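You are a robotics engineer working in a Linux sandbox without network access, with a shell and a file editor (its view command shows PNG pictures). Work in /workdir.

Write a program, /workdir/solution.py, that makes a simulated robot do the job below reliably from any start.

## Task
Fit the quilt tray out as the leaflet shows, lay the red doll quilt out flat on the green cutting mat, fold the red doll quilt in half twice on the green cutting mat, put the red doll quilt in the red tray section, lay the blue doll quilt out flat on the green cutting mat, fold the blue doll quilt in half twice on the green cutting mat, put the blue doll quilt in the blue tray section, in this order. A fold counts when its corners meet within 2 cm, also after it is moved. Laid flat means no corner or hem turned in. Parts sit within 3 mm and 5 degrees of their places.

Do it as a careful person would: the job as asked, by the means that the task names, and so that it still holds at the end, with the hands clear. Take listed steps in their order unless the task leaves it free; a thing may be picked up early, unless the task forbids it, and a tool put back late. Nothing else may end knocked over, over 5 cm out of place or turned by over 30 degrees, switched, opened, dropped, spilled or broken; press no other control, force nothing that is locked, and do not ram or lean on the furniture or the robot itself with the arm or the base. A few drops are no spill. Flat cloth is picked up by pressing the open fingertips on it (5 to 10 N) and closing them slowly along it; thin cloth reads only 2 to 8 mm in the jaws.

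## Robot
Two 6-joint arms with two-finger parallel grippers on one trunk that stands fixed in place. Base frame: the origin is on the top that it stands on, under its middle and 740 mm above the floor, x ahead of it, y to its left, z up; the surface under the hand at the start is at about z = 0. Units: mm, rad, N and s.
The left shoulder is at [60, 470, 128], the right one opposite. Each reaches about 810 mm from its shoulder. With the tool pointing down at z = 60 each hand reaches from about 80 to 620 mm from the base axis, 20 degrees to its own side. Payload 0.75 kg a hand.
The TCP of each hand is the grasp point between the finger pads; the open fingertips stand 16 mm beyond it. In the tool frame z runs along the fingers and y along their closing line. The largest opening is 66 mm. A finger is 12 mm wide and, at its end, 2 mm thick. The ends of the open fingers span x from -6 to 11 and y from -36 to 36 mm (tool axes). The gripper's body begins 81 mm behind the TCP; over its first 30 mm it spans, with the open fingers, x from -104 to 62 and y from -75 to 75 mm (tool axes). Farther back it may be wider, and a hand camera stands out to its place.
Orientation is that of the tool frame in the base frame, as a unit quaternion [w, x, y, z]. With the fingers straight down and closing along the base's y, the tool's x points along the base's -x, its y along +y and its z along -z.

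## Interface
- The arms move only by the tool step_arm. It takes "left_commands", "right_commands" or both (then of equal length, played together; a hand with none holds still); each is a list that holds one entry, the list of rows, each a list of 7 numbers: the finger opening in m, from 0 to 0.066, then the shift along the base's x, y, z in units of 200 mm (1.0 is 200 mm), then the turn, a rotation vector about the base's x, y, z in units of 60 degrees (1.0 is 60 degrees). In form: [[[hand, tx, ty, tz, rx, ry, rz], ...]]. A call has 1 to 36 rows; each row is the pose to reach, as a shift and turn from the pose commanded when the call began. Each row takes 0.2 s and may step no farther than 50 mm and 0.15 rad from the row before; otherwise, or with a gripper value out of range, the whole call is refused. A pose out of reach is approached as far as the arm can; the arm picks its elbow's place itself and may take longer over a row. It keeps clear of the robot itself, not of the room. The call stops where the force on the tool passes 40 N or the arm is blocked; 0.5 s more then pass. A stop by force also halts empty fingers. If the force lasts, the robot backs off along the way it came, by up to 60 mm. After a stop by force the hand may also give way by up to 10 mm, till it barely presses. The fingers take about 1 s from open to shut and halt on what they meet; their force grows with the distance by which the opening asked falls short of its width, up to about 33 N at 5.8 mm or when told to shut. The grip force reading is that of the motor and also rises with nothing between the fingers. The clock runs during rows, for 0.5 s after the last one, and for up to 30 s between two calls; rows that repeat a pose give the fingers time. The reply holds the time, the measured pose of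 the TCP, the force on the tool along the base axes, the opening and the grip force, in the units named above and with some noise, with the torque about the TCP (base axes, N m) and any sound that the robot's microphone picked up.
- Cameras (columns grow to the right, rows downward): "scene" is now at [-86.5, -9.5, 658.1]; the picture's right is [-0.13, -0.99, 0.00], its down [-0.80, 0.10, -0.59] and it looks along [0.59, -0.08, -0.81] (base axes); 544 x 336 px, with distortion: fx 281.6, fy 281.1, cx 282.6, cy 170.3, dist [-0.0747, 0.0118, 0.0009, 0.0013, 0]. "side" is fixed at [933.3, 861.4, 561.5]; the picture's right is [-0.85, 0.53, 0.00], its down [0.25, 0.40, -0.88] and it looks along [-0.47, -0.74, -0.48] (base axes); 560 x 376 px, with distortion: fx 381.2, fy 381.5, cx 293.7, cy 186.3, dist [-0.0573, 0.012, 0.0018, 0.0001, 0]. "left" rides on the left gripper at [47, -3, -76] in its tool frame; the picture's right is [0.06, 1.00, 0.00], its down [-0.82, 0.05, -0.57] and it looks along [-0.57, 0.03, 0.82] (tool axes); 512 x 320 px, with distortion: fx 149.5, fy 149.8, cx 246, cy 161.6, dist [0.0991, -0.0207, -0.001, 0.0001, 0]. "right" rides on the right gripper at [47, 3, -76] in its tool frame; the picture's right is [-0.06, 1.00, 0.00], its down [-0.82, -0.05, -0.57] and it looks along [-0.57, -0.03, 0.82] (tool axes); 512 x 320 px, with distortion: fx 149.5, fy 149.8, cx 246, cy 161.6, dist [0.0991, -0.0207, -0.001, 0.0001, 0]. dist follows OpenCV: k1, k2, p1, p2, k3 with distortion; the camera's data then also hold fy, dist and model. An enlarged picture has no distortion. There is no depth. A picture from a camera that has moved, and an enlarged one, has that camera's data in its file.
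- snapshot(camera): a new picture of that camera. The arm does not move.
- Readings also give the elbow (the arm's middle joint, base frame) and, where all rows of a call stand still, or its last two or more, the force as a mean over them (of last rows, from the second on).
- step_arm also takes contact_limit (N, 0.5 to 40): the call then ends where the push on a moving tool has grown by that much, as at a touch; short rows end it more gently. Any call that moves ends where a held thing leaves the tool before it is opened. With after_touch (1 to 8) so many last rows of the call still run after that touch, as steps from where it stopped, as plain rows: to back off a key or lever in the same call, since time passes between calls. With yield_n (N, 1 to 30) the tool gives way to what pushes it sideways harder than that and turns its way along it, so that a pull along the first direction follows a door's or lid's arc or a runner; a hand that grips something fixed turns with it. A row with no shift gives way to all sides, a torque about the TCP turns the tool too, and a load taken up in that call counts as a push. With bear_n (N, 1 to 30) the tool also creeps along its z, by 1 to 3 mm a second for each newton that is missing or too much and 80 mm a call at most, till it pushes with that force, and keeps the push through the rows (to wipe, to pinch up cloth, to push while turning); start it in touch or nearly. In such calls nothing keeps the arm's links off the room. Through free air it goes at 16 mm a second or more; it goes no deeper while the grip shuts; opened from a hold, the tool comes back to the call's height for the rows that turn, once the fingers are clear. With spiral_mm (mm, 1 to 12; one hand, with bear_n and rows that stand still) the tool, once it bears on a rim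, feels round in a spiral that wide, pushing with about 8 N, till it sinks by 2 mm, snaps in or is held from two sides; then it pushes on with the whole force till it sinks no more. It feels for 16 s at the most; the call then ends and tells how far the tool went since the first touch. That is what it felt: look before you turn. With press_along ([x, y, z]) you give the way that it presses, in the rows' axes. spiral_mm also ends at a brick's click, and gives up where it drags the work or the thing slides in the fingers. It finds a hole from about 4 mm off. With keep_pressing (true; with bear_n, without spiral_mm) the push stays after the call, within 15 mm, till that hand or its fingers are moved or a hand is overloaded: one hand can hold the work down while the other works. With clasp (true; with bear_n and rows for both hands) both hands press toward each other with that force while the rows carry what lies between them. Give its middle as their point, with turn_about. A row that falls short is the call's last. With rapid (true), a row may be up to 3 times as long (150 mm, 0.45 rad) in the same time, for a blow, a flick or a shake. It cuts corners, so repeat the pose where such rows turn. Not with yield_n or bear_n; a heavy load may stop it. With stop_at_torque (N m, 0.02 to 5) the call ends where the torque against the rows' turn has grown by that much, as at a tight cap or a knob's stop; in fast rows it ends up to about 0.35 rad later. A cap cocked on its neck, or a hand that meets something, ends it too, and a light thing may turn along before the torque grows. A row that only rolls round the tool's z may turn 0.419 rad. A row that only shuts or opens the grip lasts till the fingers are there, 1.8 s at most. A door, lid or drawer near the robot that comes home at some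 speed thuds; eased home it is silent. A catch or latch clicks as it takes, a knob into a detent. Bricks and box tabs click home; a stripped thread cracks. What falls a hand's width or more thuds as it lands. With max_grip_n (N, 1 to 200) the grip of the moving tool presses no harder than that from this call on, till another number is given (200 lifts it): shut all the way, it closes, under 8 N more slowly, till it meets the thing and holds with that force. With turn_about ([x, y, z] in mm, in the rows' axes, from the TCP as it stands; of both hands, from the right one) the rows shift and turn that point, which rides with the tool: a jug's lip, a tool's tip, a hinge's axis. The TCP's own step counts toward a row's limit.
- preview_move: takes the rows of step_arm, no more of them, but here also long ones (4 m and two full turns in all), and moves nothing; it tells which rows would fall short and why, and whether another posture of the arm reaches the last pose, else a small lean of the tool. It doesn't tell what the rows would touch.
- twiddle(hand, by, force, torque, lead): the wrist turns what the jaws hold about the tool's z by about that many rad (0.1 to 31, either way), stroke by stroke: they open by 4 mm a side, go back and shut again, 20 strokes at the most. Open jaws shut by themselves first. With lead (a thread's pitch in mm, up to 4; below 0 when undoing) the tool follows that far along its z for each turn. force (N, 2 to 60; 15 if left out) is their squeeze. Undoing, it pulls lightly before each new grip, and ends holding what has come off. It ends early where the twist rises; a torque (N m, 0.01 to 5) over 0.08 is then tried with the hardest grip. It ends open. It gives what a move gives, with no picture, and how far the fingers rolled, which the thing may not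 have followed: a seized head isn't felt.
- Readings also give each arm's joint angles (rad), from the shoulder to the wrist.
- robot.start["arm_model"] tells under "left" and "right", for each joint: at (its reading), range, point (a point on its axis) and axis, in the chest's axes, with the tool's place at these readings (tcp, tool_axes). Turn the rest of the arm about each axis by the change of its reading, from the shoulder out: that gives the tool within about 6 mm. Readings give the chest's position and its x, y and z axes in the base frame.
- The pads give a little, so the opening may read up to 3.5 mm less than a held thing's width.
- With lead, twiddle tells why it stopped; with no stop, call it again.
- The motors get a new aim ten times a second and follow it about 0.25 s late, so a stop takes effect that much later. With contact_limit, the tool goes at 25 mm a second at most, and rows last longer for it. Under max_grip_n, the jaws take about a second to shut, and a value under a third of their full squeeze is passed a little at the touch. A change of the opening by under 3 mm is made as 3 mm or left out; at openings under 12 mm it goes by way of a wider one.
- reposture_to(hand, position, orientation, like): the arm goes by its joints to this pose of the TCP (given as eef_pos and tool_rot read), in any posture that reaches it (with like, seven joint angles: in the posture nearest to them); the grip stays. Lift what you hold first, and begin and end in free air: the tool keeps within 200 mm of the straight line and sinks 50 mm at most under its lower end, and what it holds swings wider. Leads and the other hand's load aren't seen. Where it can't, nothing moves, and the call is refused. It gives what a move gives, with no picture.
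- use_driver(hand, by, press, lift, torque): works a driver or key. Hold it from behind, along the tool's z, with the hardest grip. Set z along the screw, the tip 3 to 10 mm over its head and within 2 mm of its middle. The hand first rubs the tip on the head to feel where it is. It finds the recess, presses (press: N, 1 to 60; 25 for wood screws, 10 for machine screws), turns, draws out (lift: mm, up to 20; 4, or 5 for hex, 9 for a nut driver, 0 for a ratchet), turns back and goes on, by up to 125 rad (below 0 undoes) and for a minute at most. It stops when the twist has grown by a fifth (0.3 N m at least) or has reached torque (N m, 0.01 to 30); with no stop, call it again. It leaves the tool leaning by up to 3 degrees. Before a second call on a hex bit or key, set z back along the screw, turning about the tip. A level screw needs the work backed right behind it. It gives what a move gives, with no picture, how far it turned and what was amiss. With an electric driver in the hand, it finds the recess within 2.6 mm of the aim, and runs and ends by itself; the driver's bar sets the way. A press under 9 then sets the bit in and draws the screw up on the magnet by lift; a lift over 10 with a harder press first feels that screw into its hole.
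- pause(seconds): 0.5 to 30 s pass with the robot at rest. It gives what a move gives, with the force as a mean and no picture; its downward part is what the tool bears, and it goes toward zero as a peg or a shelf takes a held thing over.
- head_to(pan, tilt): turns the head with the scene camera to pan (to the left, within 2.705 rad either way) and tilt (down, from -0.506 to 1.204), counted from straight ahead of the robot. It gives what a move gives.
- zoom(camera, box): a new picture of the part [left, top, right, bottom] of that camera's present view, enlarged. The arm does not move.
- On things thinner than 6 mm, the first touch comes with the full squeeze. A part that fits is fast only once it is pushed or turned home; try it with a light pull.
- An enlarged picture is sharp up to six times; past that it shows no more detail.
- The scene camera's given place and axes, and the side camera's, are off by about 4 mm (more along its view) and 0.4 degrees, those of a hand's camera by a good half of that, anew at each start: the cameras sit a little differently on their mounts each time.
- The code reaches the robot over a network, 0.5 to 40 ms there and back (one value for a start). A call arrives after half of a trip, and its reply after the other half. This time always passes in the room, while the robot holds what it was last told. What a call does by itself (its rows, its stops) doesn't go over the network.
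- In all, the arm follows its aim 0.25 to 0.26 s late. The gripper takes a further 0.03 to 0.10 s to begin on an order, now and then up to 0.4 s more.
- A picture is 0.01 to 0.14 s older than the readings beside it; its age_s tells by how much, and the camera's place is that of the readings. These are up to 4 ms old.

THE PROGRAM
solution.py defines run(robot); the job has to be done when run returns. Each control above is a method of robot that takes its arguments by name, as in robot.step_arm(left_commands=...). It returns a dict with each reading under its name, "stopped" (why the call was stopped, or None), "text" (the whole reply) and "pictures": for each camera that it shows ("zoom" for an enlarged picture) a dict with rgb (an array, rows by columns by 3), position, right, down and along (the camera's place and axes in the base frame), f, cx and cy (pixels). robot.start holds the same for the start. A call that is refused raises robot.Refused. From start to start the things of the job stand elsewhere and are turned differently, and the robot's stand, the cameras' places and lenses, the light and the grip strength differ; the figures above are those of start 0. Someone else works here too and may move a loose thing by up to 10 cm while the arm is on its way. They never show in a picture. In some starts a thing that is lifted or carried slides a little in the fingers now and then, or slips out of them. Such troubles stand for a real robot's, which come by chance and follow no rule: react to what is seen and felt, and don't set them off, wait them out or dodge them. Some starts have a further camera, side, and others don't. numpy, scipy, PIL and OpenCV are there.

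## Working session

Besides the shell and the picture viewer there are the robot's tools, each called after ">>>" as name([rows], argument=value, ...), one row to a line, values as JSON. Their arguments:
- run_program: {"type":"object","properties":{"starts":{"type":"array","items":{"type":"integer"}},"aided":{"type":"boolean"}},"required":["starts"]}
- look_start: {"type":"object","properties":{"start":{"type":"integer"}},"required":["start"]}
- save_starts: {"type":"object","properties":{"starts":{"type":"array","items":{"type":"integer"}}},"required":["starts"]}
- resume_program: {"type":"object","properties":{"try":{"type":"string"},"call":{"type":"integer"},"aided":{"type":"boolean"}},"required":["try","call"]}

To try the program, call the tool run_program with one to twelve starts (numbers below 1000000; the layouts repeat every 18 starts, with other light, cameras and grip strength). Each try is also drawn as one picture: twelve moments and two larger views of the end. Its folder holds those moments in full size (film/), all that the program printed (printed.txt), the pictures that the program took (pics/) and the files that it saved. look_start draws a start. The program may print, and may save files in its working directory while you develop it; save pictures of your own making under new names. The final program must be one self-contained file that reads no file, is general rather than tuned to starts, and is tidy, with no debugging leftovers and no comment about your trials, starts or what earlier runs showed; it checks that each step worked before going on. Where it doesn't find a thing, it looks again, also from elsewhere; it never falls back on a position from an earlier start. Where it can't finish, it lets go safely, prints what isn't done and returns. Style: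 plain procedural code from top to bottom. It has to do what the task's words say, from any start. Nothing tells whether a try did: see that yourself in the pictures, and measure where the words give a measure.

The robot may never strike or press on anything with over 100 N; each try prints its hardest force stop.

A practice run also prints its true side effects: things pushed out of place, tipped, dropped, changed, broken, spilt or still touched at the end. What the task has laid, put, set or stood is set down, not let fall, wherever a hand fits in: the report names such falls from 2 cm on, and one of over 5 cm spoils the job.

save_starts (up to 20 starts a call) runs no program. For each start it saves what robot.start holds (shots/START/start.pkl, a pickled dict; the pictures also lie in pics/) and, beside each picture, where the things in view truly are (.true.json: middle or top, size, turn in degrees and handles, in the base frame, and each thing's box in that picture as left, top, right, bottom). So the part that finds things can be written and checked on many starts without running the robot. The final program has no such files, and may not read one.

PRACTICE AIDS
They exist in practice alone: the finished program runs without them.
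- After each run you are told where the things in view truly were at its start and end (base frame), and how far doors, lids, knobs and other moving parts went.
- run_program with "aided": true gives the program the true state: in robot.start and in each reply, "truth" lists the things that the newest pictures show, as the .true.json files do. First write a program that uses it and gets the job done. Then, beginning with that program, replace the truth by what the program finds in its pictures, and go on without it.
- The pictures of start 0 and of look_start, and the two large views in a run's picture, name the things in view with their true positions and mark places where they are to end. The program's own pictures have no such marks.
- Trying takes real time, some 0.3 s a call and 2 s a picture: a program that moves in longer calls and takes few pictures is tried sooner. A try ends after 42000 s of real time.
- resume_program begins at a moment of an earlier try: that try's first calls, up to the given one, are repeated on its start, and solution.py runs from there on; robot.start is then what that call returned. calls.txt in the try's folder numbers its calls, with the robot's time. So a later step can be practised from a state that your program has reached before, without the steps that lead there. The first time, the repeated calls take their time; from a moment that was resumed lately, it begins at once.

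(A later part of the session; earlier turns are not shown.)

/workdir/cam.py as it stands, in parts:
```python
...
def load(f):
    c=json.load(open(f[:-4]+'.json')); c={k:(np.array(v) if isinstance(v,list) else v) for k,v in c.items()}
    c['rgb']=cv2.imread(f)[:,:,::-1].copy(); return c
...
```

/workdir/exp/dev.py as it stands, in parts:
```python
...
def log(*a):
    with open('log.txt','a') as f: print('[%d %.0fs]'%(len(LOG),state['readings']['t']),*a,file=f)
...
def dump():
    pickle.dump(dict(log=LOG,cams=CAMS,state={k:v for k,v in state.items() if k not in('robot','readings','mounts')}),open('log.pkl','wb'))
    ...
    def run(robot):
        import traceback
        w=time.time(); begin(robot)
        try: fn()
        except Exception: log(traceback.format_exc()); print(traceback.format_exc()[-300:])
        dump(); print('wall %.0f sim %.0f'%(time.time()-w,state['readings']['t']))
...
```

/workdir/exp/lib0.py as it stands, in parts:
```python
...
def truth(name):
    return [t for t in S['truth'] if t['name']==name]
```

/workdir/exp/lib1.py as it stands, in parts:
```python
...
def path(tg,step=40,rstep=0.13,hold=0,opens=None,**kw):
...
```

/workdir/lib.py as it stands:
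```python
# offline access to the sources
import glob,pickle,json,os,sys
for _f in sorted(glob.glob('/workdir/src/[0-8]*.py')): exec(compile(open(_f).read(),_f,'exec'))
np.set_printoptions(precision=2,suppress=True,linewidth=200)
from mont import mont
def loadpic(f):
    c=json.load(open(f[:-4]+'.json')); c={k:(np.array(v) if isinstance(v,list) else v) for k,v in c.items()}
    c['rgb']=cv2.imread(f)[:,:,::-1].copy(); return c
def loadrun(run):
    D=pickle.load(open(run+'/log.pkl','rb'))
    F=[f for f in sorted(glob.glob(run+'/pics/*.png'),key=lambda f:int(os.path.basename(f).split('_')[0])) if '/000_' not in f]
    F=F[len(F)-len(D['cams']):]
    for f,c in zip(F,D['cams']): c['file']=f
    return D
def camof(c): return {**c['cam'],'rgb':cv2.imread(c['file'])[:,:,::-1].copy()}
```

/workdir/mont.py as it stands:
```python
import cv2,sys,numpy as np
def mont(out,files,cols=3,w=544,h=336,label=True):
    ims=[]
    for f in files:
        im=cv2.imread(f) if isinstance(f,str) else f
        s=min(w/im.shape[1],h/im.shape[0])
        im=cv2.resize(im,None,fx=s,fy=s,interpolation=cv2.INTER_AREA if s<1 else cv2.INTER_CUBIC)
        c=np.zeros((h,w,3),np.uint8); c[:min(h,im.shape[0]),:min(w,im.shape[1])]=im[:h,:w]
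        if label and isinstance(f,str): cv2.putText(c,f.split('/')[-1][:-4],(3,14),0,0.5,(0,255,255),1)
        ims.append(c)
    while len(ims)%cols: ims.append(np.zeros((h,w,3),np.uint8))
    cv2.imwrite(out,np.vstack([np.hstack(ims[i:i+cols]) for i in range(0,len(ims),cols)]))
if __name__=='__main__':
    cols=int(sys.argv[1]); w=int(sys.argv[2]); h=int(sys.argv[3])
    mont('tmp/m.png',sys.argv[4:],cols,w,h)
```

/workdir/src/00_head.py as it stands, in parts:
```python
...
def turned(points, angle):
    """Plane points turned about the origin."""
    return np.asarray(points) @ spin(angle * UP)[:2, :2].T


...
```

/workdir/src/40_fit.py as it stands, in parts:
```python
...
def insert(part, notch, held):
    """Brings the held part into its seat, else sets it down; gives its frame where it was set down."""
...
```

>>> run_program(starts=[65,66,67,68,69,70,71,72,73,74,75,76])

```text
start 65: the program ran to its end; ended at 973 s after 539 calls; force stops 0; side effects: none; picture: runs/062_start65/film.png
truly, at the start (base frame, mm): oak quilt tray middle [375.0, -406.0, 25.0], turned -88.0 degrees; tray divider middle [297.0, -237.0, 36.0], turned 3.0 degrees; cedar block middle [426.0, -230.0, 24.0], turned 3.0 degrees; lavender block middle [486.0, -227.0, 24.0], turned 3.0 degrees; cedar block middle [546.0, -224.0, 24.0], turned 3.0 degrees; red doll quilt middle [298.0, 218.0, 20.0], its own corners [[296.0, 214.0, 3.0], [377.0, 276.0, 10.0], [418.0, 149.0, 22.0], [221.0, 128.0, 3.0]], 35% lying open; green cutting mat top [380.0, -50.0, 0.0], turned -90.0 degrees; red tray section top [271.0, -410.0, 6.0], turned -88.0 degrees; blue doll quilt middle [548.0, 211.0, 22.0], its own corners [[460.0, 215.0, 3.0], [576.0, 277.0, 3.0], [668.0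, 195.0, 9.0], [546.0, 214.0, 74.0]], 28% lying open; blue tray section top [479.0, -401.0, 6.0], turned -88.0 degrees; fittings holder middle [381.0, -233.0, 10.0], turned -87.0 degrees
truly, at the end (base frame, mm): oak quilt tray middle [374.0, -413.0, 25.0], turned -86.0 degrees; tray divider middle [374.0, -413.0, 34.0], turned 94.0 degrees; cedar block middle [370.0, -354.0, 54.0], turned 4.0 degrees; lavender block middle [374.0, -414.0, 54.0], turned 4.0 degrees; cedar block middle [378.0, -474.0, 54.0], turned 4.0 degrees; red doll quilt middle [272.0, -429.0, 18.0], its own corners [[215.0, -509.0, 25.0], [208.0, -507.0, 17.0], [215.0, -499.0, 9.0], [212.0, -496.0, 32.0]], 26% lying open; green cutting mat top [380.0, -50.0, 0.0], turned -90.0 degrees; red tray section top [270.0, -419.0, 6.0], turned -86.0 degrees; blue doll quilt middle [474.0, -419.0, 18.0], its own corners [[410.0, -498.0, 12.0], [421.0, -498.0, 22.0], [415.0, -486.0, 32.0], [410.0, -487.0, 9.0]], 27% lying open; blue tray section top [477.0, -406.0, 6.0], turned -86.0 degrees; fittings holder middle [381.0, -235.0, 10.0], turned -86.0 degrees
The tray is fitted out, and both quilts lie folded in their sections.
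wall 2705 sim 972

start 66: the program ran to its end; ended at 991 s after 535 calls; force stops 0; side effects: none; picture: runs/062_start66/film.png
truly, at the start (base frame, mm): oak quilt tray middle [372.0, -356.0, 25.0], turned -89.0 degrees; tray divider middle [290.0, -195.0, 36.0], turned 0.0 degrees; cedar block middle [420.0, -195.0, 24.0], turned 0.0 degrees; lavender block middle [480.0, -195.0, 24.0], turned 0.0 degrees; cedar block middle [540.0, -195.0, 24.0], turned 0.0 degrees; red doll quilt middle [298.0, 268.0, 20.0], its own corners [[296.0, 264.0, 3.0], [377.0, 326.0, 10.0], [418.0, 199.0, 22.0], [221.0, 178.0, 3.0]], 35% lying open; green cutting mat top [380.0, 0.0, 0.0], turned -90.0 degrees; red tray section top [268.0, -357.0, 6.0], turned -89.0 degrees; blue doll quilt middle [548.0, 261.0, 22.0], its own corners [[460.0, 265.0, 3.0], [576.0, 327.0, 3.0], [668.0, 245.0, 9.0], [546.0, 264.0, 74.0]], 28% lying open; blue tray section top [476.0, -355.0, 6.0], turned -89.0 degrees; fittings holder middle [375.0, -195.0, 10.0], turned -90.0 degrees; quilt tray leaflet middle [690.0, -50.0, 133.0], turned -90.0 degrees
truly, at the end (base frame, mm): oak quilt tray middle [369.0, -367.0, 25.0], turned -88.0 degrees; tray divider middle [369.0, -368.0, 34.0], turned 92.0 degrees; cedar block middle [368.0, -307.0, 54.0], turned 2.0 degrees; lavender block middle [370.0, -368.0, 54.0], turned 2.0 degrees; cedar block middle [372.0, -428.0, 54.0], turned 2.0 degrees; red doll quilt middle [266.0, -379.0, 18.0], its own corners [[207.0, -457.0, 18.0], [202.0, -457.0, 13.0], [202.0, -444.0, 9.0], [202.0, -444.0, 30.0]], 26% lying open; green cutting mat top [380.0, 0.0, 0.0], turned -90.0 degrees; red tray section top [265.0, -370.0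, 6.0], turned -88.0 degrees; blue doll quilt middle [470.0, -376.0, 18.0], its own corners [[406.0, -438.0, 9.0], [406.0, -442.0, 30.0], [410.0, -451.0, 24.0], [409.0, -453.0, 15.0]], 26% lying open; blue tray section top [473.0, -364.0, 6.0], turned -88.0 degrees; fittings holder middle [375.0, -198.0, 10.0], turned -89.0 degrees
The tray is fitted out, and both quilts lie folded in their sections.
wall 2939 sim 990

start 67: the program ran to its end; ended at 1865 s after 992 calls; force stops 0; side effects: none; picture: runs/062_start67/film.png
truly, at the start (base frame, mm): oak quilt tray middle [378.0, -359.0, 25.0], turned -90.0 degrees; tray divider middle [290.0, -195.0, 36.0], turned 0.0 degrees; cedar block middle [420.0, -195.0, 24.0], turned 0.0 degrees; lavender block middle [480.0, -195.0, 24.0], turned 0.0 degrees; cedar block middle [540.0, -195.0, 24.0], turned 0.0 degrees; red doll quilt middle [298.0, 268.0, 20.0], its own corners [[296.0, 264.0, 3.0], [377.0, 326.0, 10.0], [418.0, 199.0, 22.0], [221.0, 178.0, 3.0]], 35% lying open; green cutting mat top [380.0, 0.0, 0.0], turned -90.0 degrees; red tray section top [274.0, -360.0, 6.0], turned -90.0 degrees; blue doll quilt middle [548.0, 261.0, 22.0], its own corners [[460.0, 265.0, 3.0], [576.0, 327.0, 3.0], [668.0, 245.0, 9.0], [546.0, 264.0, 74.0]], 28% lying open; blue tray section top [482.0, -359.0, 6.0], turned -90.0 degrees; fittings holder middle [375.0, -195.0, 10.0], turned -90.0 degrees; quilt tray leaflet middle [690.0, -50.0, 133.0], turned -90.0 degrees
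truly, at the end (base frame, mm): oak quilt tray middle [376.0, -368.0, 25.0], turned -89.0 degrees; tray divider middle [375.0, -369.0, 34.0], turned 91.0 degrees; cedar block middle [375.0, -310.0, 54.0], turned 1.0 degrees; lavender block middle [375.0, -370.0, 54.0], turned 1.0 degrees; cedar block middle [377.0, -430.0, 54.0], turned 1.0 degrees; red doll quilt middle [269.0, -378.0, 18.0], its own corners [[201.0, -454.0, 16.0], [202.0, -446.0, 23.0], [208.0, -436.0, 30.0], [204.0, -447.0, 9.0]], 27% lying open; green cutting mat top [380.0, 0.0, 0.0], turned -90.0 degrees; red tray section top [272.0, -370.0, 6.0], turned -89.0 degrees; blue doll quilt middle [475.0, -377.0, 20.0], its own corners [[417.0, -444.0, 9.0], [407.0, -439.0, 28.0], [415.0, -452.0, 25.0], [410.0, -451.0, 14.0]], 26% lying open; blue tray section top [480.0, -366.0, 6.0], turned -89.0 degrees; fittings holder middle [374.0, -201.0, 10.0], turned -90.0 degrees
The tray is fitted out, and both quilts lie folded in their sections.
wall 4909 sim 1865

start 68: the program ran to its end; ended at 962 s after 536 calls; force stops 0; side effects: none; picture: runs/062_start68/film.png
truly, at the start (base frame, mm): oak quilt tray middle [379.0, -370.0, 25.0], turned -93.0 degrees; tray divider middle [290.0, -195.0, 36.0], turned 0.0 degrees; cedar block middle [420.0, -195.0, 24.0], turned 0.0 degrees; lavender block middle [480.0, -195.0, 24.0], turned 0.0 degrees; cedar block middle [540.0, -195.0, 24.0], turned 0.0 degrees; red doll quilt middle [298.0, 268.0, 20.0], its own corners [[296.0, 264.0, 3.0], [377.0, 326.0, 10.0], [418.0, 199.0, 22.0], [221.0, 178.0, 3.0]], 35% lying open; green cutting mat top [380.0, 0.0, 0.0], turned -90.0 degrees; red tray section top [275.0,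 -364.0, 6.0], turned -93.0 degrees; blue doll quilt middle [548.0, 261.0, 22.0], its own corners [[460.0, 265.0, 3.0], [576.0, 327.0, 3.0], [668.0, 245.0, 9.0], [546.0, 264.0, 74.0]], 28% lying open; blue tray section top [483.0, -375.0, 6.0], turned -93.0 degrees; fittings holder middle [375.0, -195.0, 10.0], turned -90.0 degrees; quilt tray leaflet middle [689.0, -31.0, 133.0], turned -90.0 degrees
truly, at the end (base frame, mm): oak quilt tray middle [375.0, -378.0, 25.0], turned -92.0 degrees; tray divider middle [376.0, -379.0, 34.0], turned 88.0 degrees; cedar block middle [378.0, -320.0, 54.0], turned -1.0 degrees; lavender block middle [376.0, -379.0, 54.0], turned -2.0 degrees; cedar block middle [375.0, -439.0, 54.0], turned -2.0 degrees; red doll quilt middle [270.0, -390.0, 19.0], its own corners [[205.0, -460.0, 14.0], [199.0, -457.0, 21.0], [205.0, -458.0, 28.0], [209.0, -456.0, 9.0]], 26% lying open; green cutting mat top [380.0, 0.0, 0.0], turned -90.0 degrees; red tray section top [272.0, -376.0, 6.0], turned -92.0 degrees; blue doll quilt middle [476.0, -386.0, 20.0], its own corners [[422.0, -463.0, 23.0], [409.0, -458.0, 20.0], [413.0, -451.0, 10.0], [406.0, -450.0, 27.0]], 26% lying open; blue tray section top [479.0, -381.0, 6.0], turned -92.0 degrees; fittings holder middle [375.0, -197.0, 10.0], turned -90.0 degrees
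The tray is fitted out, and both quilts lie folded in their sections.
wall 2838 sim 962

start 69: the program ran to its end; ended at 993 s after 528 calls; force stops 0; side effects: none; picture: runs/062_start69/film.png
truly, at the start (base frame, mm): oak quilt tray middle [379.0, -417.0, 25.0], turned -90.0 degrees; tray divider middle [299.0, -245.0, 36.0], turned 6.0 degrees; cedar block middle [429.0, -231.0, 24.0], turned 6.0 degrees; lavender block middle [488.0, -225.0, 24.0], turned 6.0 degrees; cedar block middle [548.0, -218.0, 24.0], turned 6.0 degrees; red doll quilt middle [298.0, 218.0, 20.0], its own corners [[296.0, 214.0, 3.0], [377.0, 276.0, 10.0], [418.0, 149.0, 22.0], [221.0, 128.0, 3.0]], 35% lying open; green cutting mat top [380.0, -50.0, 0.0], turned -90.0 degrees; red tray section top [275.0, -418.0, 6.0], turned -90.0 degrees; blue doll quilt middle [548.0, 211.0, 22.0], its own corners [[460.0, 215.0, 3.0], [576.0, 277.0, 3.0], [668.0, 195.0, 9.0], [546.0, 214.0, 74.0]], 28% lying open; blue tray section top [483.0, -417.0, 6.0], turned -90.0 degrees; fittings holder middle [384.0, -236.0, 10.0], turned -84.0 degrees
truly, at the end (base frame, mm): oak quilt tray middle [378.0, -424.0, 25.0], turned -89.0 degrees; tray divider middle [378.0, -425.0, 34.0], turned 91.0 degrees; cedar block middle [376.0, -366.0, 54.0], turned 2.0 degrees; lavender block middle [378.0, -425.0, 54.0], turned 2.0 degrees; cedar block middle [379.0, -485.0, 54.0], turned 2.0 degrees; red doll quilt middle [275.0, -437.0, 18.0], its own corners [[214.0, -505.0, 9.0], [211.0, -499.0, 29.0], [215.0, -513.0, 24.0], [210.0, -511.0, 16.0]], 27% lying open; green cutting mat top [380.0, -50.0, 0.0], turned -90.0 degrees; red tray section top [274.0, -427.0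, 6.0], turned -89.0 degrees; blue doll quilt middle [479.0, -426.0, 20.0], its own corners [[423.0, -501.0, 14.0], [420.0, -502.0, 19.0], [414.0, -488.0, 31.0], [417.0, -496.0, 9.0]], 25% lying open; blue tray section top [482.0, -422.0, 6.0], turned -89.0 degrees; fittings holder middle [384.0, -237.0, 10.0], turned -83.0 degrees
The tray is fitted out, and both quilts lie folded in their sections.
wall 2921 sim 992

start 70: the program ran to its end; ended at 1057 s after 590 calls; force stops 0; side effects: none; picture: runs/062_start70/film.png
truly, at the start (base frame, mm): oak quilt tray middle [381.0, -418.0, 25.0], turned -92.0 degrees; tray divider middle [290.0, -234.0, 36.0], turned 1.0 degrees; cedar block middle [420.0, -233.0, 24.0], turned 1.0 degrees; lavender block middle [480.0, -232.0, 24.0], turned 1.0 degrees; cedar block middle [540.0, -231.0, 24.0], turned 1.0 degrees; red doll quilt middle [298.0, 218.0, 20.0], its own corners [[296.0, 214.0, 3.0], [377.0, 276.0, 10.0], [418.0, 149.0, 22.0], [221.0, 128.0, 3.0]], 35% lying open; green cutting mat top [380.0, -50.0, 0.0], turned -90.0 degrees; red tray section top [277.0, -415.0, 6.0], turned -92.0 degrees; blue doll quilt middle [548.0, 211.0, 22.0], its own corners [[460.0, 215.0, 3.0], [576.0, 277.0, 3.0], [668.0, 195.0, 9.0], [546.0, 214.0, 74.0]], 28% lying open; blue tray section top [485.0, -421.0, 6.0], turned -92.0 degrees; fittings holder middle [375.0, -233.0, 10.0], turned -89.0 degrees
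truly, at the end (base frame, mm): oak quilt tray middle [378.0, -426.0, 25.0], turned -90.0 degrees; tray divider middle [379.0, -427.0, 34.0], turned 90.0 degrees; cedar block middle [379.0, -367.0, 54.0], turned 0.0 degrees; lavender block middle [378.0, -427.0, 54.0], turned 0.0 degrees; cedar block middle [378.0, -487.0, 54.0], turned 0.0 degrees; red doll quilt middle [273.0, -430.0, 21.0], its own corners [[218.0, -507.0, 21.0], [216.0, -506.0, 14.0], [212.0, -496.0, 9.0], [206.0, -497.0, 29.0]], 26% lying open; green cutting mat top [380.0, -50.0, 0.0], turned -90.0 degrees; red tray section top [274.0, -426.0, 6.0], turned -90.0 degrees; blue doll quilt middle [482.0, -435.0, 18.0], its own corners [[422.0, -504.0, 30.0], [418.0, -498.0, 12.0], [419.0, -514.0, 16.0], [420.0, -510.0, 25.0]], 26% lying open; blue tray section top [482.0, -426.0, 6.0], turned -90.0 degrees; fittings holder middle [375.0, -236.0, 10.0], turned -89.0 degrees
The tray is fitted out, and both quilts lie folded in their sections.
wall 2995 sim 1057

start 71: the program ran to its end; ended at 1239 s after 649 calls; force stops 0; side effects: none; picture: runs/062_start71/film.png
truly, at the start (base frame, mm): oak quilt tray middle [385.0, -410.0, 25.0], turned -90.0 degrees; tray divider middle [290.0, -229.0, 36.0], turned 0.0 degrees; cedar block middle [420.0, -229.0, 24.0], turned 0.0 degrees; lavender block middle [480.0, -229.0, 24.0], turned 0.0 degrees; cedar block middle [540.0, -229.0, 24.0], turned 0.0 degrees; red doll quilt middle [298.0, 218.0, 20.0], its own corners [[296.0, 214.0, 3.0], [377.0, 276.0, 10.0], [418.0, 149.0, 22.0], [221.0, 128.0, 3.0]], 35% lying open; green cutting mat top [380.0, -50.0, 0.0], turned -90.0 degrees; red tray section top [281.0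, -410.0, 6.0], turned -90.0 degrees; blue doll quilt middle [548.0, 211.0, 22.0], its own corners [[460.0, 215.0, 3.0], [576.0, 277.0, 3.0], [668.0, 195.0, 9.0], [546.0, 214.0, 74.0]], 28% lying open; blue tray section top [489.0, -410.0, 6.0], turned -90.0 degrees; fittings holder middle [375.0, -229.0, 10.0], turned -90.0 degrees
truly, at the end (base frame, mm): oak quilt tray middle [383.0, -419.0, 25.0], turned -89.0 degrees; tray divider middle [383.0, -420.0, 34.0], turned 91.0 degrees; cedar block middle [383.0, -359.0, 54.0], turned 1.0 degrees; lavender block middle [383.0, -420.0, 54.0], turned 1.0 degrees; cedar block middle [384.0, -479.0, 54.0], turned 1.0 degrees; red doll quilt middle [283.0, -426.0, 19.0], its own corners [[212.0, -490.0, 9.0], [218.0, -493.0, 30.0], [230.0, -503.0, 21.0], [217.0, -500.0, 13.0]], 27% lying open; green cutting mat top [380.0, -50.0, 0.0], turned -90.0 degrees; red tray section top [279.0, -420.0, 6.0], turned -89.0 degrees; blue doll quilt middle [485.0, -426.0, 20.0], its own corners [[423.0, -490.0, 30.0], [426.0, -492.0, 9.0], [421.0, -501.0, 17.0], [427.0, -503.0, 23.0]], 26% lying open; blue tray section top [487.0, -418.0, 6.0], turned -89.0 degrees; fittings holder middle [375.0, -231.0, 10.0], turned -90.0 degrees
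The tray is fitted out, and both quilts lie folded in their sections.
wall 3525 sim 1238

start 72: the program ran to its end; ended at 847 s after 477 calls; force stops 1, the hardest at 42 N; side effects: none; picture: runs/062_start72/film.png
truly, at the start (base frame, mm): oak quilt tray middle [379.0, -368.0, 25.0], turned -87.0 degrees; tray divider middle [290.0, -195.0, 36.0], turned 0.0 degrees; cedar block middle [420.0, -195.0, 24.0], turned 0.0 degrees; lavender block middle [480.0, -195.0, 24.0], turned 0.0 degrees; cedar block middle [540.0, -195.0, 24.0], turned 0.0 degrees; red doll quilt middle [298.0, 268.0, 20.0], its own corners [[296.0, 264.0, 3.0], [377.0, 326.0, 10.0], [418.0, 199.0, 22.0], [221.0, 178.0, 3.0]], 35% lying open; green cutting mat top [380.0, 0.0, 0.0], turned -90.0 degrees; red tray section top [275.0, -373.0, 6.0], turned -87.0 degrees; blue doll quilt middle [548.0, 261.0, 22.0], its own corners [[460.0, 265.0, 3.0], [576.0, 327.0, 3.0], [668.0, 245.0, 9.0], [546.0, 264.0, 74.0]], 28% lying open; blue tray section top [483.0, -362.0, 6.0], turned -87.0 degrees; fittings holder middle [375.0, -195.0, 10.0], turned -90.0 degrees
truly, at the end (base frame, mm): oak quilt tray middle [378.0, -373.0, 25.0], turned -86.0 degrees; tray divider middle [378.0, -374.0, 34.0], turned 94.0 degrees; cedar block middle [374.0, -315.0, 54.0], turned 4.0 degrees; lavender block middle [378.0, -374.0, 54.0], turned 4.0 degrees; cedar block middle [382.0, -434.0, 54.0], turned 5.0 degrees; red doll quilt middle [275.0, -385.0, 20.0], its own corners [[216.0, -455.0, 27.0], [216.0, -452.0, 9.0], [219.0, -463.0, 11.0], [220.0, -462.0, 23.0]], 26% lying open; green cutting mat top [380.0, 0.0, 0.0], turned -90.0 degrees; red tray section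 top [274.0, -380.0, 6.0], turned -86.0 degrees; blue doll quilt middle [479.0, -379.0, 19.0], its own corners [[421.0, -446.0, 9.0], [416.0, -443.0, 31.0], [420.0, -457.0, 25.0], [417.0, -458.0, 14.0]], 26% lying open; blue tray section top [482.0, -366.0, 6.0], turned -86.0 degrees; fittings holder middle [375.0, -189.0, 10.0], turned -90.0 degrees
The tray is fitted out, and both quilts lie folded in their sections.
wall 2518 sim 847

start 73: the program ran to its end; ended at 766 s after 430 calls; force stops 0; side effects: none; picture: runs/062_start73/film.png
truly, at the start (base frame, mm): oak quilt tray middle [375.0, -366.0, 25.0], turned -91.0 degrees; tray divider middle [290.0, -195.0, 36.0], turned 0.0 degrees; cedar block middle [420.0, -195.0, 24.0], turned 0.0 degrees; lavender block middle [480.0, -195.0, 24.0], turned 0.0 degrees; cedar block middle [540.0, -195.0, 24.0], turned 0.0 degrees; red doll quilt middle [298.0, 268.0, 20.0], its own corners [[296.0, 264.0, 3.0], [377.0, 326.0, 10.0], [418.0, 199.0, 22.0], [221.0, 178.0, 3.0]], 35% lying open; green cutting mat top [380.0, 0.0, 0.0], turned -90.0 degrees; red tray section top [271.0, -365.0, 6.0], turned -91.0 degrees; blue doll quilt middle [548.0, 261.0, 22.0], its own corners [[460.0, 265.0, 3.0], [576.0, 327.0, 3.0], [668.0, 245.0, 9.0], [546.0, 264.0, 74.0]], 28% lying open; blue tray section top [479.0, -368.0, 6.0], turned -91.0 degrees; fittings holder middle [375.0, -195.0, 10.0], turned -90.0 degrees
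truly, at the end (base frame, mm): oak quilt tray middle [373.0, -374.0, 25.0], turned -89.0 degrees; tray divider middle [373.0, -375.0, 34.0], turned 91.0 degrees; cedar block middle [373.0, -315.0, 54.0], turned 1.0 degrees; lavender block middle [374.0, -376.0, 54.0], turned 1.0 degrees; cedar block middle [374.0, -435.0, 54.0], turned 1.0 degrees; red doll quilt middle [272.0, -385.0, 19.0], its own corners [[217.0, -463.0, 22.0], [207.0, -460.0, 15.0], [213.0, -452.0, 9.0], [211.0, -452.0, 30.0]], 26% lying open; green cutting mat top [380.0, 0.0, 0.0], turned -90.0 degrees; red tray section top [269.0, -375.0, 6.0], turned -89.0 degrees; blue doll quilt middle [474.0, -381.0, 18.0], its own corners [[414.0, -459.0, 20.0], [412.0, -459.0, 14.0], [413.0, -447.0, 9.0], [413.0, -448.0, 26.0]], 27% lying open; blue tray section top [477.0, -373.0, 6.0], turned -89.0 degrees; fittings holder middle [375.0, -195.0, 10.0], turned -90.0 degrees
The tray is fitted out, and both quilts lie folded in their sections.
wall 2249 sim 766

start 74: the program ran to its end; ended at 824 s after 460 calls; force stops 0; side effects: none; picture: runs/062_start74/film.png
truly, at the start (base frame, mm): oak quilt tray middle [382.0, -418.0, 25.0], turned -91.0 degrees; tray divider middle [291.0, -233.0, 36.0], turned 0.0 degrees; cedar block middle [421.0, -234.0, 24.0], turned 0.0 degrees; lavender block middle [481.0, -234.0, 24.0], turned 0.0 degrees; cedar block middle [541.0, -234.0, 24.0], turned 0.0 degrees; red doll quilt middle [298.0, 218.0, 20.0], its own corners [[296.0, 214.0, 3.0], [377.0, 276.0, 10.0], [418.0, 149.0, 22.0], [221.0, 128.0, 3.0]], 35% lying open; green cutting mat top [380.0, -50.0, 0.0], turned -90.0 degrees; red tray section top [278.0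, -416.0, 6.0], turned -91.0 degrees; blue doll quilt middle [548.0, 211.0, 22.0], its own corners [[460.0, 215.0, 3.0], [576.0, 277.0, 3.0], [668.0, 195.0, 9.0], [546.0, 214.0, 74.0]], 28% lying open; blue tray section top [486.0, -420.0, 6.0], turned -91.0 degrees; fittings holder middle [376.0, -233.0, 10.0], turned -90.0 degrees
truly, at the end (base frame, mm): oak quilt tray middle [381.0, -425.0, 25.0], turned -90.0 degrees; tray divider middle [381.0, -425.0, 34.0], turned 90.0 degrees; cedar block middle [381.0, -366.0, 54.0], turned 0.0 degrees; lavender block middle [380.0, -425.0, 54.0], turned 0.0 degrees; cedar block middle [380.0, -486.0, 54.0], turned 0.0 degrees; red doll quilt middle [276.0, -429.0, 20.0], its own corners [[218.0, -507.0, 23.0], [210.0, -503.0, 15.0], [217.0, -498.0, 9.0], [215.0, -493.0, 32.0]], 26% lying open; green cutting mat top [380.0, -50.0, 0.0], turned -90.0 degrees; red tray section top [277.0, -424.0, 6.0], turned -90.0 degrees; blue doll quilt middle [483.0, -433.0, 18.0], its own corners [[420.0, -511.0, 19.0], [409.0, -495.0, 16.0], [415.0, -496.0, 10.0], [413.0, -492.0, 30.0]], 27% lying open; blue tray section top [485.0, -425.0, 6.0], turned -90.0 degrees; fittings holder middle [376.0, -235.0, 10.0], turned -90.0 degrees
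The tray is fitted out, and both quilts lie folded in their sections.
wall 2306 sim 823

start 75: the program ran to its end; ended at 794 s after 449 calls; force stops 0; side effects: none; picture: runs/062_start75/film.png
truly, at the start (base frame, mm): oak quilt tray middle [373.0, -419.0, 25.0], turned -90.0 degrees; tray divider middle [298.0, -246.0, 36.0], turned 3.0 degrees; cedar block middle [428.0, -239.0, 24.0], turned 3.0 degrees; lavender block middle [487.0, -235.0, 24.0], turned 3.0 degrees; cedar block middle [547.0, -232.0, 24.0], turned 3.0 degrees; red doll quilt middle [298.0, 218.0, 20.0], its own corners [[296.0, 214.0, 3.0], [377.0, 276.0, 10.0], [418.0, 149.0, 22.0], [221.0, 128.0, 3.0]], 35% lying open; green cutting mat top [380.0, -50.0, 0.0], turned -90.0 degrees; red tray section top [269.0, -418.0, 6.0], turned -90.0 degrees; blue doll quilt middle [548.0, 211.0, 22.0], its own corners [[460.0, 215.0, 3.0], [576.0, 277.0, 3.0], [668.0, 195.0, 9.0], [546.0, 214.0, 74.0]], 28% lying open; blue tray section top [477.0, -419.0, 6.0], turned -90.0 degrees; fittings holder middle [383.0, -241.0, 10.0], turned -87.0 degrees
truly, at the end (base frame, mm): oak quilt tray middle [372.0, -430.0, 25.0], turned -90.0 degrees; tray divider middle [372.0, -431.0, 34.0], turned 90.0 degrees; cedar block middle [372.0, -371.0, 54.0], turned 1.0 degrees; lavender block middle [372.0, -431.0, 54.0], turned 0.0 degrees; cedar block middle [372.0, -491.0, 54.0], turned 0.0 degrees; red doll quilt middle [272.0, -436.0, 20.0], its own corners [[212.0, -512.0, 20.0], [215.0, -514.0, 13.0], [212.0, -502.0, 9.0], [208.0, -503.0, 26.0]], 26% lying open; green cutting mat top [380.0, -50.0, 0.0], turned -90.0 degrees; red tray section top [268.0, -430.0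, 6.0], turned -90.0 degrees; blue doll quilt middle [475.0, -436.0, 18.0], its own corners [[410.0, -500.0, 26.0], [411.0, -503.0, 10.0], [407.0, -509.0, 16.0], [417.0, -515.0, 21.0]], 26% lying open; blue tray section top [476.0, -430.0, 6.0], turned -90.0 degrees; fittings holder middle [382.0, -244.0, 10.0], turned -86.0 degrees
The tray is fitted out, and both quilts lie folded in their sections.
wall 2317 sim 794

start 76: the program ran to its end; ended at 942 s after 511 calls; force stops 0; side effects: none; picture: runs/062_start76/film.png
truly, at the start (base frame, mm): oak quilt tray middle [379.0, -410.0, 25.0], turned -90.0 degrees; tray divider middle [305.0, -236.0, 36.0], turned 0.0 degrees; cedar block middle [435.0, -236.0, 24.0], turned 0.0 degrees; lavender block middle [495.0, -236.0, 24.0], turned 0.0 degrees; cedar block middle [555.0, -236.0, 24.0], turned 0.0 degrees; red doll quilt middle [298.0, 218.0, 20.0], its own corners [[296.0, 214.0, 3.0], [377.0, 276.0, 10.0], [418.0, 149.0, 22.0], [221.0, 128.0, 3.0]], 35% lying open; green cutting mat top [380.0, -50.0, 0.0], turned -90.0 degrees; red tray section top [275.0, -409.0, 6.0], turned -90.0 degrees; blue doll quilt middle [548.0, 211.0, 22.0], its own corners [[460.0, 215.0, 3.0], [576.0, 277.0, 3.0], [668.0, 195.0, 9.0], [546.0, 214.0, 74.0]], 28% lying open; blue tray section top [483.0, -410.0, 6.0], turned -90.0 degrees; fittings holder middle [390.0, -236.0, 10.0], turned -90.0 degrees
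truly, at the end (base frame, mm): oak quilt tray middle [377.0, -421.0, 25.0], turned -89.0 degrees; tray divider middle [378.0, -422.0, 34.0], turned 91.0 degrees; cedar block middle [377.0, -362.0, 54.0], turned 1.0 degrees; lavender block middle [378.0, -422.0, 54.0], turned 1.0 degrees; cedar block middle [378.0, -482.0, 54.0], turned 1.0 degrees; red doll quilt middle [274.0, -429.0, 20.0], its own corners [[224.0, -508.0, 22.0], [208.0, -505.0, 15.0], [215.0, -498.0, 9.0], [214.0, -496.0, 31.0]], 27% lying open; green cutting mat top [380.0, -50.0, 0.0], turned -90.0 degrees; red tray section top [273.0, -422.0, 6.0], turned -89.0 degrees; blue doll quilt middle [477.0, -424.0, 18.0], its own corners [[415.0, -491.0, 29.0], [415.0, -491.0, 12.0], [418.0, -505.0, 18.0], [418.0, -500.0, 25.0]], 27% lying open; blue tray section top [481.0, -419.0, 6.0], turned -89.0 degrees; fittings holder middle [389.0, -239.0, 10.0], turned -89.0 degrees
The tray is fitted out, and both quilts lie folded in their sections.
wall 2764 sim 942
```

```bash
cd /workdir
cat > tmp/truth.py <<'E'
# end truth: (tray x,y,yaw), red corners, blue corners
T={}
T['062_start65']=((374,-413,-86),[[215,-509,25],[208,-507,17],[215,-499,9],[212,-496,32]],[[410,-498,12],[421,-498,22],[415,-486,32],[410,-487,9]])
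T['062_start66']=((369,-367,-88),[[207,-457,18],[202,-457,13],[202,-444,9],[202,-444,30]],[[406,-438,9],[406,-442,30],[410,-451,24],[409,-453,15]])
T['062_start67']=((376,-368,-89),[[201,-454,16],[202,-446,23],[208,-436,30],[204,-447,9]],[[417,-444,9],[407,-439,28],[415,-452,25],[410,-451,14]])
T['062_start68']=((375,-378,-92),[[205,-460,14],[199,-457,21],[205,-458,28],[209,-456,9]],[[422,-463,23],[409,-458,20],[413,-451,10],[406,-450,27]])
T['062_start69']=((378,-424,-89),[[214,-505,9],[211,-499,29],[215,-513,24],[210,-511,16]],[[423,-501,14],[420,-502,19],[414,-488,31],[417,-496,9]])
T['062_start70']=((378,-426,-90),[[218,-507,21],[216,-506,14],[212,-496,9],[206,-497,29]],[[422,-504,30],[418,-498,12],[419,-514,16],[420,-510,25]])
T['062_start71']=((383,-419,-89),[[212,-490,9],[218,-493,30],[230,-503,21],[217,-500,13]],[[423,-490,30],[426,-492,9],[421,-501,17],[427,-503,23]])
T['062_start72']=((378,-373,-86),[[216,-455,27],[216,-452,9],[219,-463,11],[220,-462,23]],[[421,-446,9],[416,-443,31],[420,-457,25],[417,-458,14]])
T['062_start73']=((373,-374,-89),[[217,-463,22],[207,-460,15],[213,-452,9],[211,-452,30]],[[414,-459,20],[412,-459,14],[413,-447,9],[413,-448,26]])
T['062_start74']=((381,-425,-90),[[218,-507,23],[210,-503,15],[217,-498,9],[215,-493,32]],[[420,-511,19],[409,-495,16],[415,-496,10],[413,-492,30]])
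T['062_start75']=((372,-430,-90),[[212,-512,20],[215,-514,13],[212,-502,9],[208,-503,26]],[[410,-500,26],[411,-503,10],[407,-509,16],[417,-515,21]])
T['062_start76']=((377,-421,-89),[[224,-508,22],[208,-505,15],[215,-498,9],[214,-496,31]],[[415,-491,29],[415,-491,12],[418,-505,18],[418,-500,25]])
E
cat > tmp/an_final.py <<'E'
import sys; sys.path.insert(0,'/workdir'); sys.path.insert(0,'/workdir/tmp')
from lib import *
from truth import T
rows=[]
for run,(tray,*qs) in T.items():
    ev=pickle.load(open('/workdir/runs/'+run+'/log.pkl','rb'))['state']['events']
    for colour,C in zip(('red','blue'),qs):
        C=np.array(C,float); i1=np.argmin(C[:,2]); i4=np.argmax(C[:,2]); rest=[i for i in range(4) if i not in(i1,i4)]
        i2=[i for i in rest if (i-i1)%2==1][0]; i3=[i for i in rest if i!=i2][0]
        d=turned(C[[i2,i3,i4],:2]-C[i1,:2],-np.radians(tray[2]+90))*[1,1]
        E=[e for e in ev if e['colour']==colour]
        offs=[e['r'] for e in E if e['kind']=='corner_offset'][-3:]
        n=sum(e['kind']=='fold_twice' for e in E)
        P=np.vstack([[0,0],d]); sp=max(np.linalg.norm(a-b) for a in P for b in P)
        rows.append((run,colour,np.array(offs),d,sp))
        print(run[4:],colour[0],n,'L',offs[0].round(),'R',offs[1].round(),'F2',offs[2].round(),'| L2',d[0].round(),'L3-L4',(d[1]-d[2]).round(),'L4',d[2].round(),'SP %.1f'%sp)
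pickle.dump(rows,open('/workdir/tmp/rows.pkl','wb'))
E
python3 tmp/an_final.py
```

```text
start65 r 1 L [-3. 14.] R [ 1. -6.] F2 [ 0. -3.] | L2 [-8. -7.] L3-L4 [  2. -13.] L4 [-3.  3.] SP 13.3
start65 b 2 L [ 1. 10.] R [ 5. -8.] F2 [-6. -0.] | L2 [ -1. -11.] L3-L4 [  5. -12.] L4 [5. 1.] SP 15.6
start66 r 2 L [3. 9.] R [-5. -5.] F2 [-1.  1.] | L2 [ -0. -13.] L3-L4 [  5. -13.] L4 [0. 0.] SP 13.9
start66 b 1 L [-2. 11.] R [ 0. -8.] F2 [-1.  1.] | L2 [  2. -15.] L3-L4 [ 4. -9.] L4 [-0. -4.] SP 15.3
start67 r 5 L [-5. 15.] R [-2. -5.] F2 [16.  5.] | L2 [-3. -7.] L3-L4 [ -6. -10.] L4 [ 4. 11.] SP 19.3
start67 b 1 L [ 2. 10.] R [-0. -4.] F2 [ 1. -2.] | L2 [-7. -7.] L3-L4 [  8. -13.] L4 [-10.   5.] SP 15.3
start68 r 2 L [-4. 16.] R [-4.  0.] F2 [ 0. -2.] | L2 [-4. -4.] L3-L4 [-6.  1.] L4 [-4. -2.] SP 10.0
start68 b 2 L [13. 14.] R [-1. -1.] F2 [-1. -1.] | L2 [-4. -7.] L3-L4 [ 16. -12.] L4 [-7.  1.] SP 20.6
start69 r 2 L [-2. 11.] R [-1. -3.] F2 [ 1. -3.] | L2 [-4. -6.] L3-L4 [  4. -14.] L4 [-3.  6.] SP 14.6
start69 b 1 L [ 1. 11.] R [ 8. -4.] F2 [-1. -0.] | L2 [ 6. -5.] L3-L4 [  6. -14.] L4 [-3.  8.] SP 15.8
start70 r 1 L [ 7. 12.] R [-0. -5.] F2 [-5. -1.] | L2 [  4. -10.] L3-L4 [ 12. -10.] L4 [-6. -1.] SP 15.6
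start70 b 3 L [-3. 11.] R [ 6. -7.] F2 [-2.  1.] | L2 [  1. -16.] L3-L4 [-2. -6.] L4 [ 4. -6.] SP 16.0
start71 r 3 L [12. 12.] R [ 4. -1.] F2 [-6.  6.] | L2 [  5. -10.] L3-L4 [ 12. -10.] L4 [ 6. -3.] SP 22.2
start71 b 1 L [2. 7.] R [ 0. -2.] F2 [-0.  1.] | L2 [-5. -9.] L3-L4 [  4. -13.] L4 [-3.  2.] SP 13.6
start72 r 1 L [-1. 14.] R [ 2. -6.] F2 [-4. -0.] | L2 [  2. -11.] L3-L4 [ 4. -7.] L4 [-0. -3.] SP 11.4
start72 b 1 L [-1.  8.] R [-3. -3.] F2 [-1.  1.] | L2 [ -5. -12.] L3-L4 [  3. -14.] L4 [-5.  3.] SP 15.0
start73 r 1 L [0. 9.] R [ 2. -6.] F2 [-1. -2.] | L2 [-6. -8.] L3-L4 [  6. -11.] L4 [-2.  0.] SP 12.5
start73 b 1 L [-5. 11.] R [ 0. -6.] F2 [-2.  6.] | L2 [ -1. -12.] L3-L4 [  1. -11.] L4 [-0. -1.] SP 12.0
start74 r 1 L [1. 7.] R [-1. -6.] F2 [2. 2.] | L2 [-7. -5.] L3-L4 [  3. -14.] L4 [-2.  5.] SP 14.3
start74 b 1 L [-0.  7.] R [-2. -1.] F2 [ 1. -3.] | L2 [-6.  1.] L3-L4 [  7. -19.] L4 [-2.  4.] SP 20.2
start75 r 1 L [ 0. 12.] R [ 4. -8.] F2 [-1. -1.] | L2 [  3. -12.] L3-L4 [ 4. -9.] L4 [-4. -1.] SP 13.0
start75 b 1 L [ 1. 11.] R [-0. -3.] F2 [-2.  0.] | L2 [-4. -6.] L3-L4 [  7. -15.] L4 [-1.  3.] SP 16.6
start76 r 2 L [0. 8.] R [-0. -3.] F2 [-0.  2.] | L2 [-7. -7.] L3-L4 [ 10. -12.] L4 [-1.  2.] SP 16.3
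start76 b 1 L [1. 9.] R [ 3. -3.] F2 [-3. -2.] | L2 [  3. -14.] L3-L4 [ 3. -9.] L4 [0. 0.] SP 14.3
```

View /workdir/runs/062_start71/film.png

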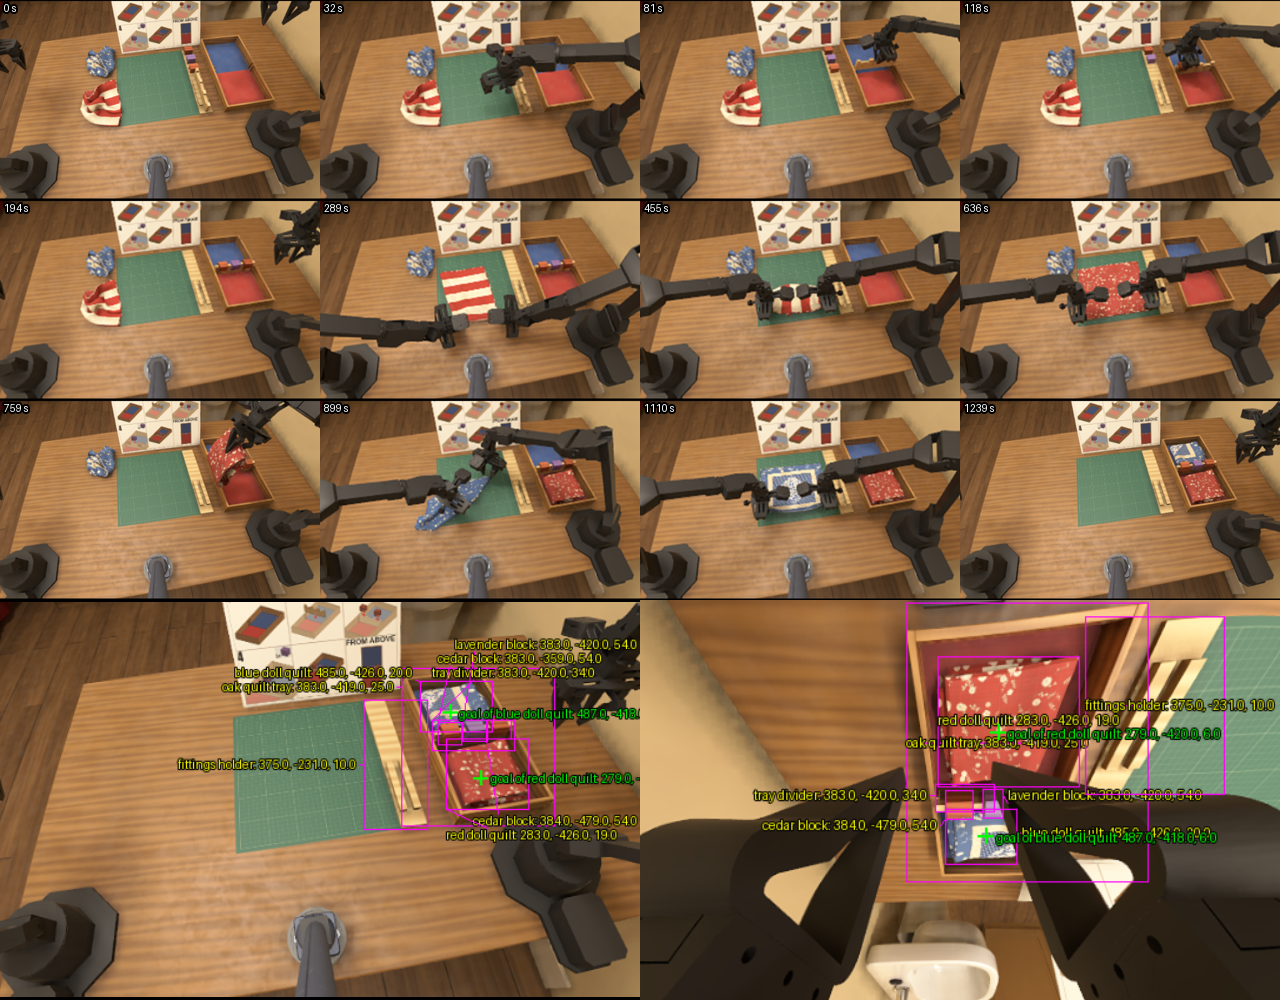

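```bash
cd /workdir && cat > tmp/an_att.py <<'E'
import sys; sys.path.insert(0,'/workdir')
from lib import *
for run in sys.argv[1:]:
    ev=pickle.load(open(run+'/log.pkl','rb'))['state']['events']
    s=''
    for e in ev:
        k,r=e['kind'],e.get('r')
        if k=='lay_by_hem': s+='h'
        elif k=='lay_by_corner': s+='c'
        elif k=='slide': s+='s'
        elif k=='quilt_has_moved' and r: s+='M'
        elif k=='lay_flat': s+=' '
        elif k=='lower_corners' and r is None: s+='(nolow)'
        elif k=='fold_by_hem': s+='F1' if r is not None else 'F1x'
        elif k=='fold_by_end': s+='F2' if r is not None else 'F2x'
        elif k=='folded_corners' and r is None: s+='(notneat)'
        elif k=='corner_offset': s+='[%.0f,%.0f]'%tuple(r)
        elif k=='clamp_open_end': s+='C' if r else 'Cx'
        elif k=='lies_in_section': s+='IN' if r else 'OUT'
        elif k=='fold_twice' and not r: s+=' | '
        elif k=='put_away': s+=' ||\n      ' if r else ' | '
    print(run[-2:],'  ',s.rstrip())
E
python3 tmp/an_att.py runs/062_*; cat tmp/stowpics.py; grep -B3 -A3 "passed its" runs/062_start72/log.txt | cut -c1-200
```

```text
65    chh F1[-3,14][1,-6]sF2[0,-3]sCIN ||
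      cchch F1[-3,13][-1,-3]sF2[inf,inf] | hhh F1[1,10][5,-8]sF2[-6,-0]sCIN ||
66    chh F1[15,11] | hhhhh F1[3,9][-5,-5]sF2[-1,1]sCIN ||
      cchhhsh F1[-2,11][0,-8]sF2[-1,1]sCIN ||
67    chhhhhhhhhh F1[4,14][28,-7] | hhhchhsh F1[0,11][22,-2] | hh F1[11,11][20,-9] | hhhhhhh F1[-2,11][18,-5] | hhhh F1[-5,15][-2,-5]sF2[16,5]sCIN ||
      ccchhhsh F1[2,10][-0,-4]sF2[1,-2]sCIN ||
68    cchhh F1[4,11][25,-7] | h F1[-4,16][-4,0]sF2[0,-2]sCIN ||
      cchh (nolow)F1x | hhhh F1[13,14][-1,-1]sF2[-1,-1]sCIN ||
69    chh F1[7,9][-4,-3]sF2[3,14] | cchhh F1[-2,11][-1,-3]sF2[1,-3]sCIN ||
      chchh F1[1,11][8,-4]sF2[-1,-0]sCIN ||
70    chh F1[7,12][-0,-5]sF2[-5,-1]sCIN ||
      cchhh F1[13,7] | hhhhhhsh F1[3,4] | h F1[-3,11][6,-7]sF2[-2,1]sCIN ||
71    cchhhs F1[-4,16][22,-9] | hhh F1[-1,11][22,-5] | hhh F1[12,12][4,-1]sF2[-6,6]sCIN ||
      cchhhhhchh F1[2,7][0,-2]sF2[-0,1]sCIN ||
72    chhh F1[-1,14][2,-6]sF2[-4,-0]sCIN ||
      chhhhhsh F1[-1,8][-3,-3]sF2[-1,1]sCIN ||
73    chh F1[0,9][2,-6]sF2[-1,-2]sCIN ||
      chhhh F1[-5,11][0,-6]sF2[-2,6]sCIN ||
74    chh F1[1,7][-1,-6]sF2[2,2]sCIN ||
      ccchhhsh F1[-0,7][-2,-1]sF2[1,-3]sCIN ||
75    chh F1[0,12][4,-8]sF2[-1,-1]sCIN ||
      cchhhhh F1[1,11][-0,-3]sF2[-2,0]sCIN ||
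76    chhhh F1[4,4] | hhhh F1[0,8][-0,-3]sF2[-0,2]sCIN ||
      cchhh F1[1,9][3,-3]sF2[-3,-2]sCIN ||
import sys; sys.path.insert(0,'.')
from lib import *
ims=[]
for run in sorted(glob.glob(sys.argv[1])):
    try: D=loadrun(run)
    except: continue
    for e in D['state'].get('events',[]):
        if e['kind']=='lay_flat': F=e['r']; w=side_lengths(F)[1]
        if e['kind']=='lies_in_section':
            c=D['cams'][e['k']]; im=cv2.imread(c['file']); cv2.putText(im,'%s %s w%.0f'%(run[-2:],e['colour'],w),(4,30),0,1.0,(0,255,255),2); ims.append(im)
mont('tmp/m.png',ims,5,380,300); print(len(ims))
[312 538s] >> quilt_has_moved
[313 538s]   pic 108 scene
[313 538s] << quilt_has_moved False
[314 540s]   move left (402.1 -20.2 9.0 | -134.1 -19.1 -19.7) err (-0.3 -0.8 2.3 | -0.1 2.9 -3.8) F [-9.1, 9.0, -0.3] gap 38.2 stopped in row 4 (right hand): the force on the tool passed its limit at 
[314 540s]   move right (227.1 -153.7 9.0 | 37.3 3.6 2.8) err (2.1 1.4 13.1 | -0.8 1.0 1.1) F [2.1, 0.9, 4.9] gap 38.2 stopped in row 4 (right hand): the force on the tool passed its limit at 42 N (th
[315 541s]   hold left {'bear_n': 5.0, 'press_along': [0, 0, -1]} (403.6 -23.7 9.2 | -133.9 -15.8 -24.6) F [4.7, -3.0, 9.5] gap 38.3 1.0 
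[315 541s]   hold right {'bear_n': 5.0, 'press_along': [0, 0, -1]} (229.8 -151.1 22.4 | 36.3 4.9 4.1) F [0.1, 0.1, 5.3] gap 38.2 0.0 
[316 543s] PINCH {'left': ('(388.5 -7.0 0.0 | -134.1 -19.1 -19.7)', 5.8), 'right': ('(215.6 -138.6 0.0 | 37.3 3.6 2.8)', 2.3)}
```

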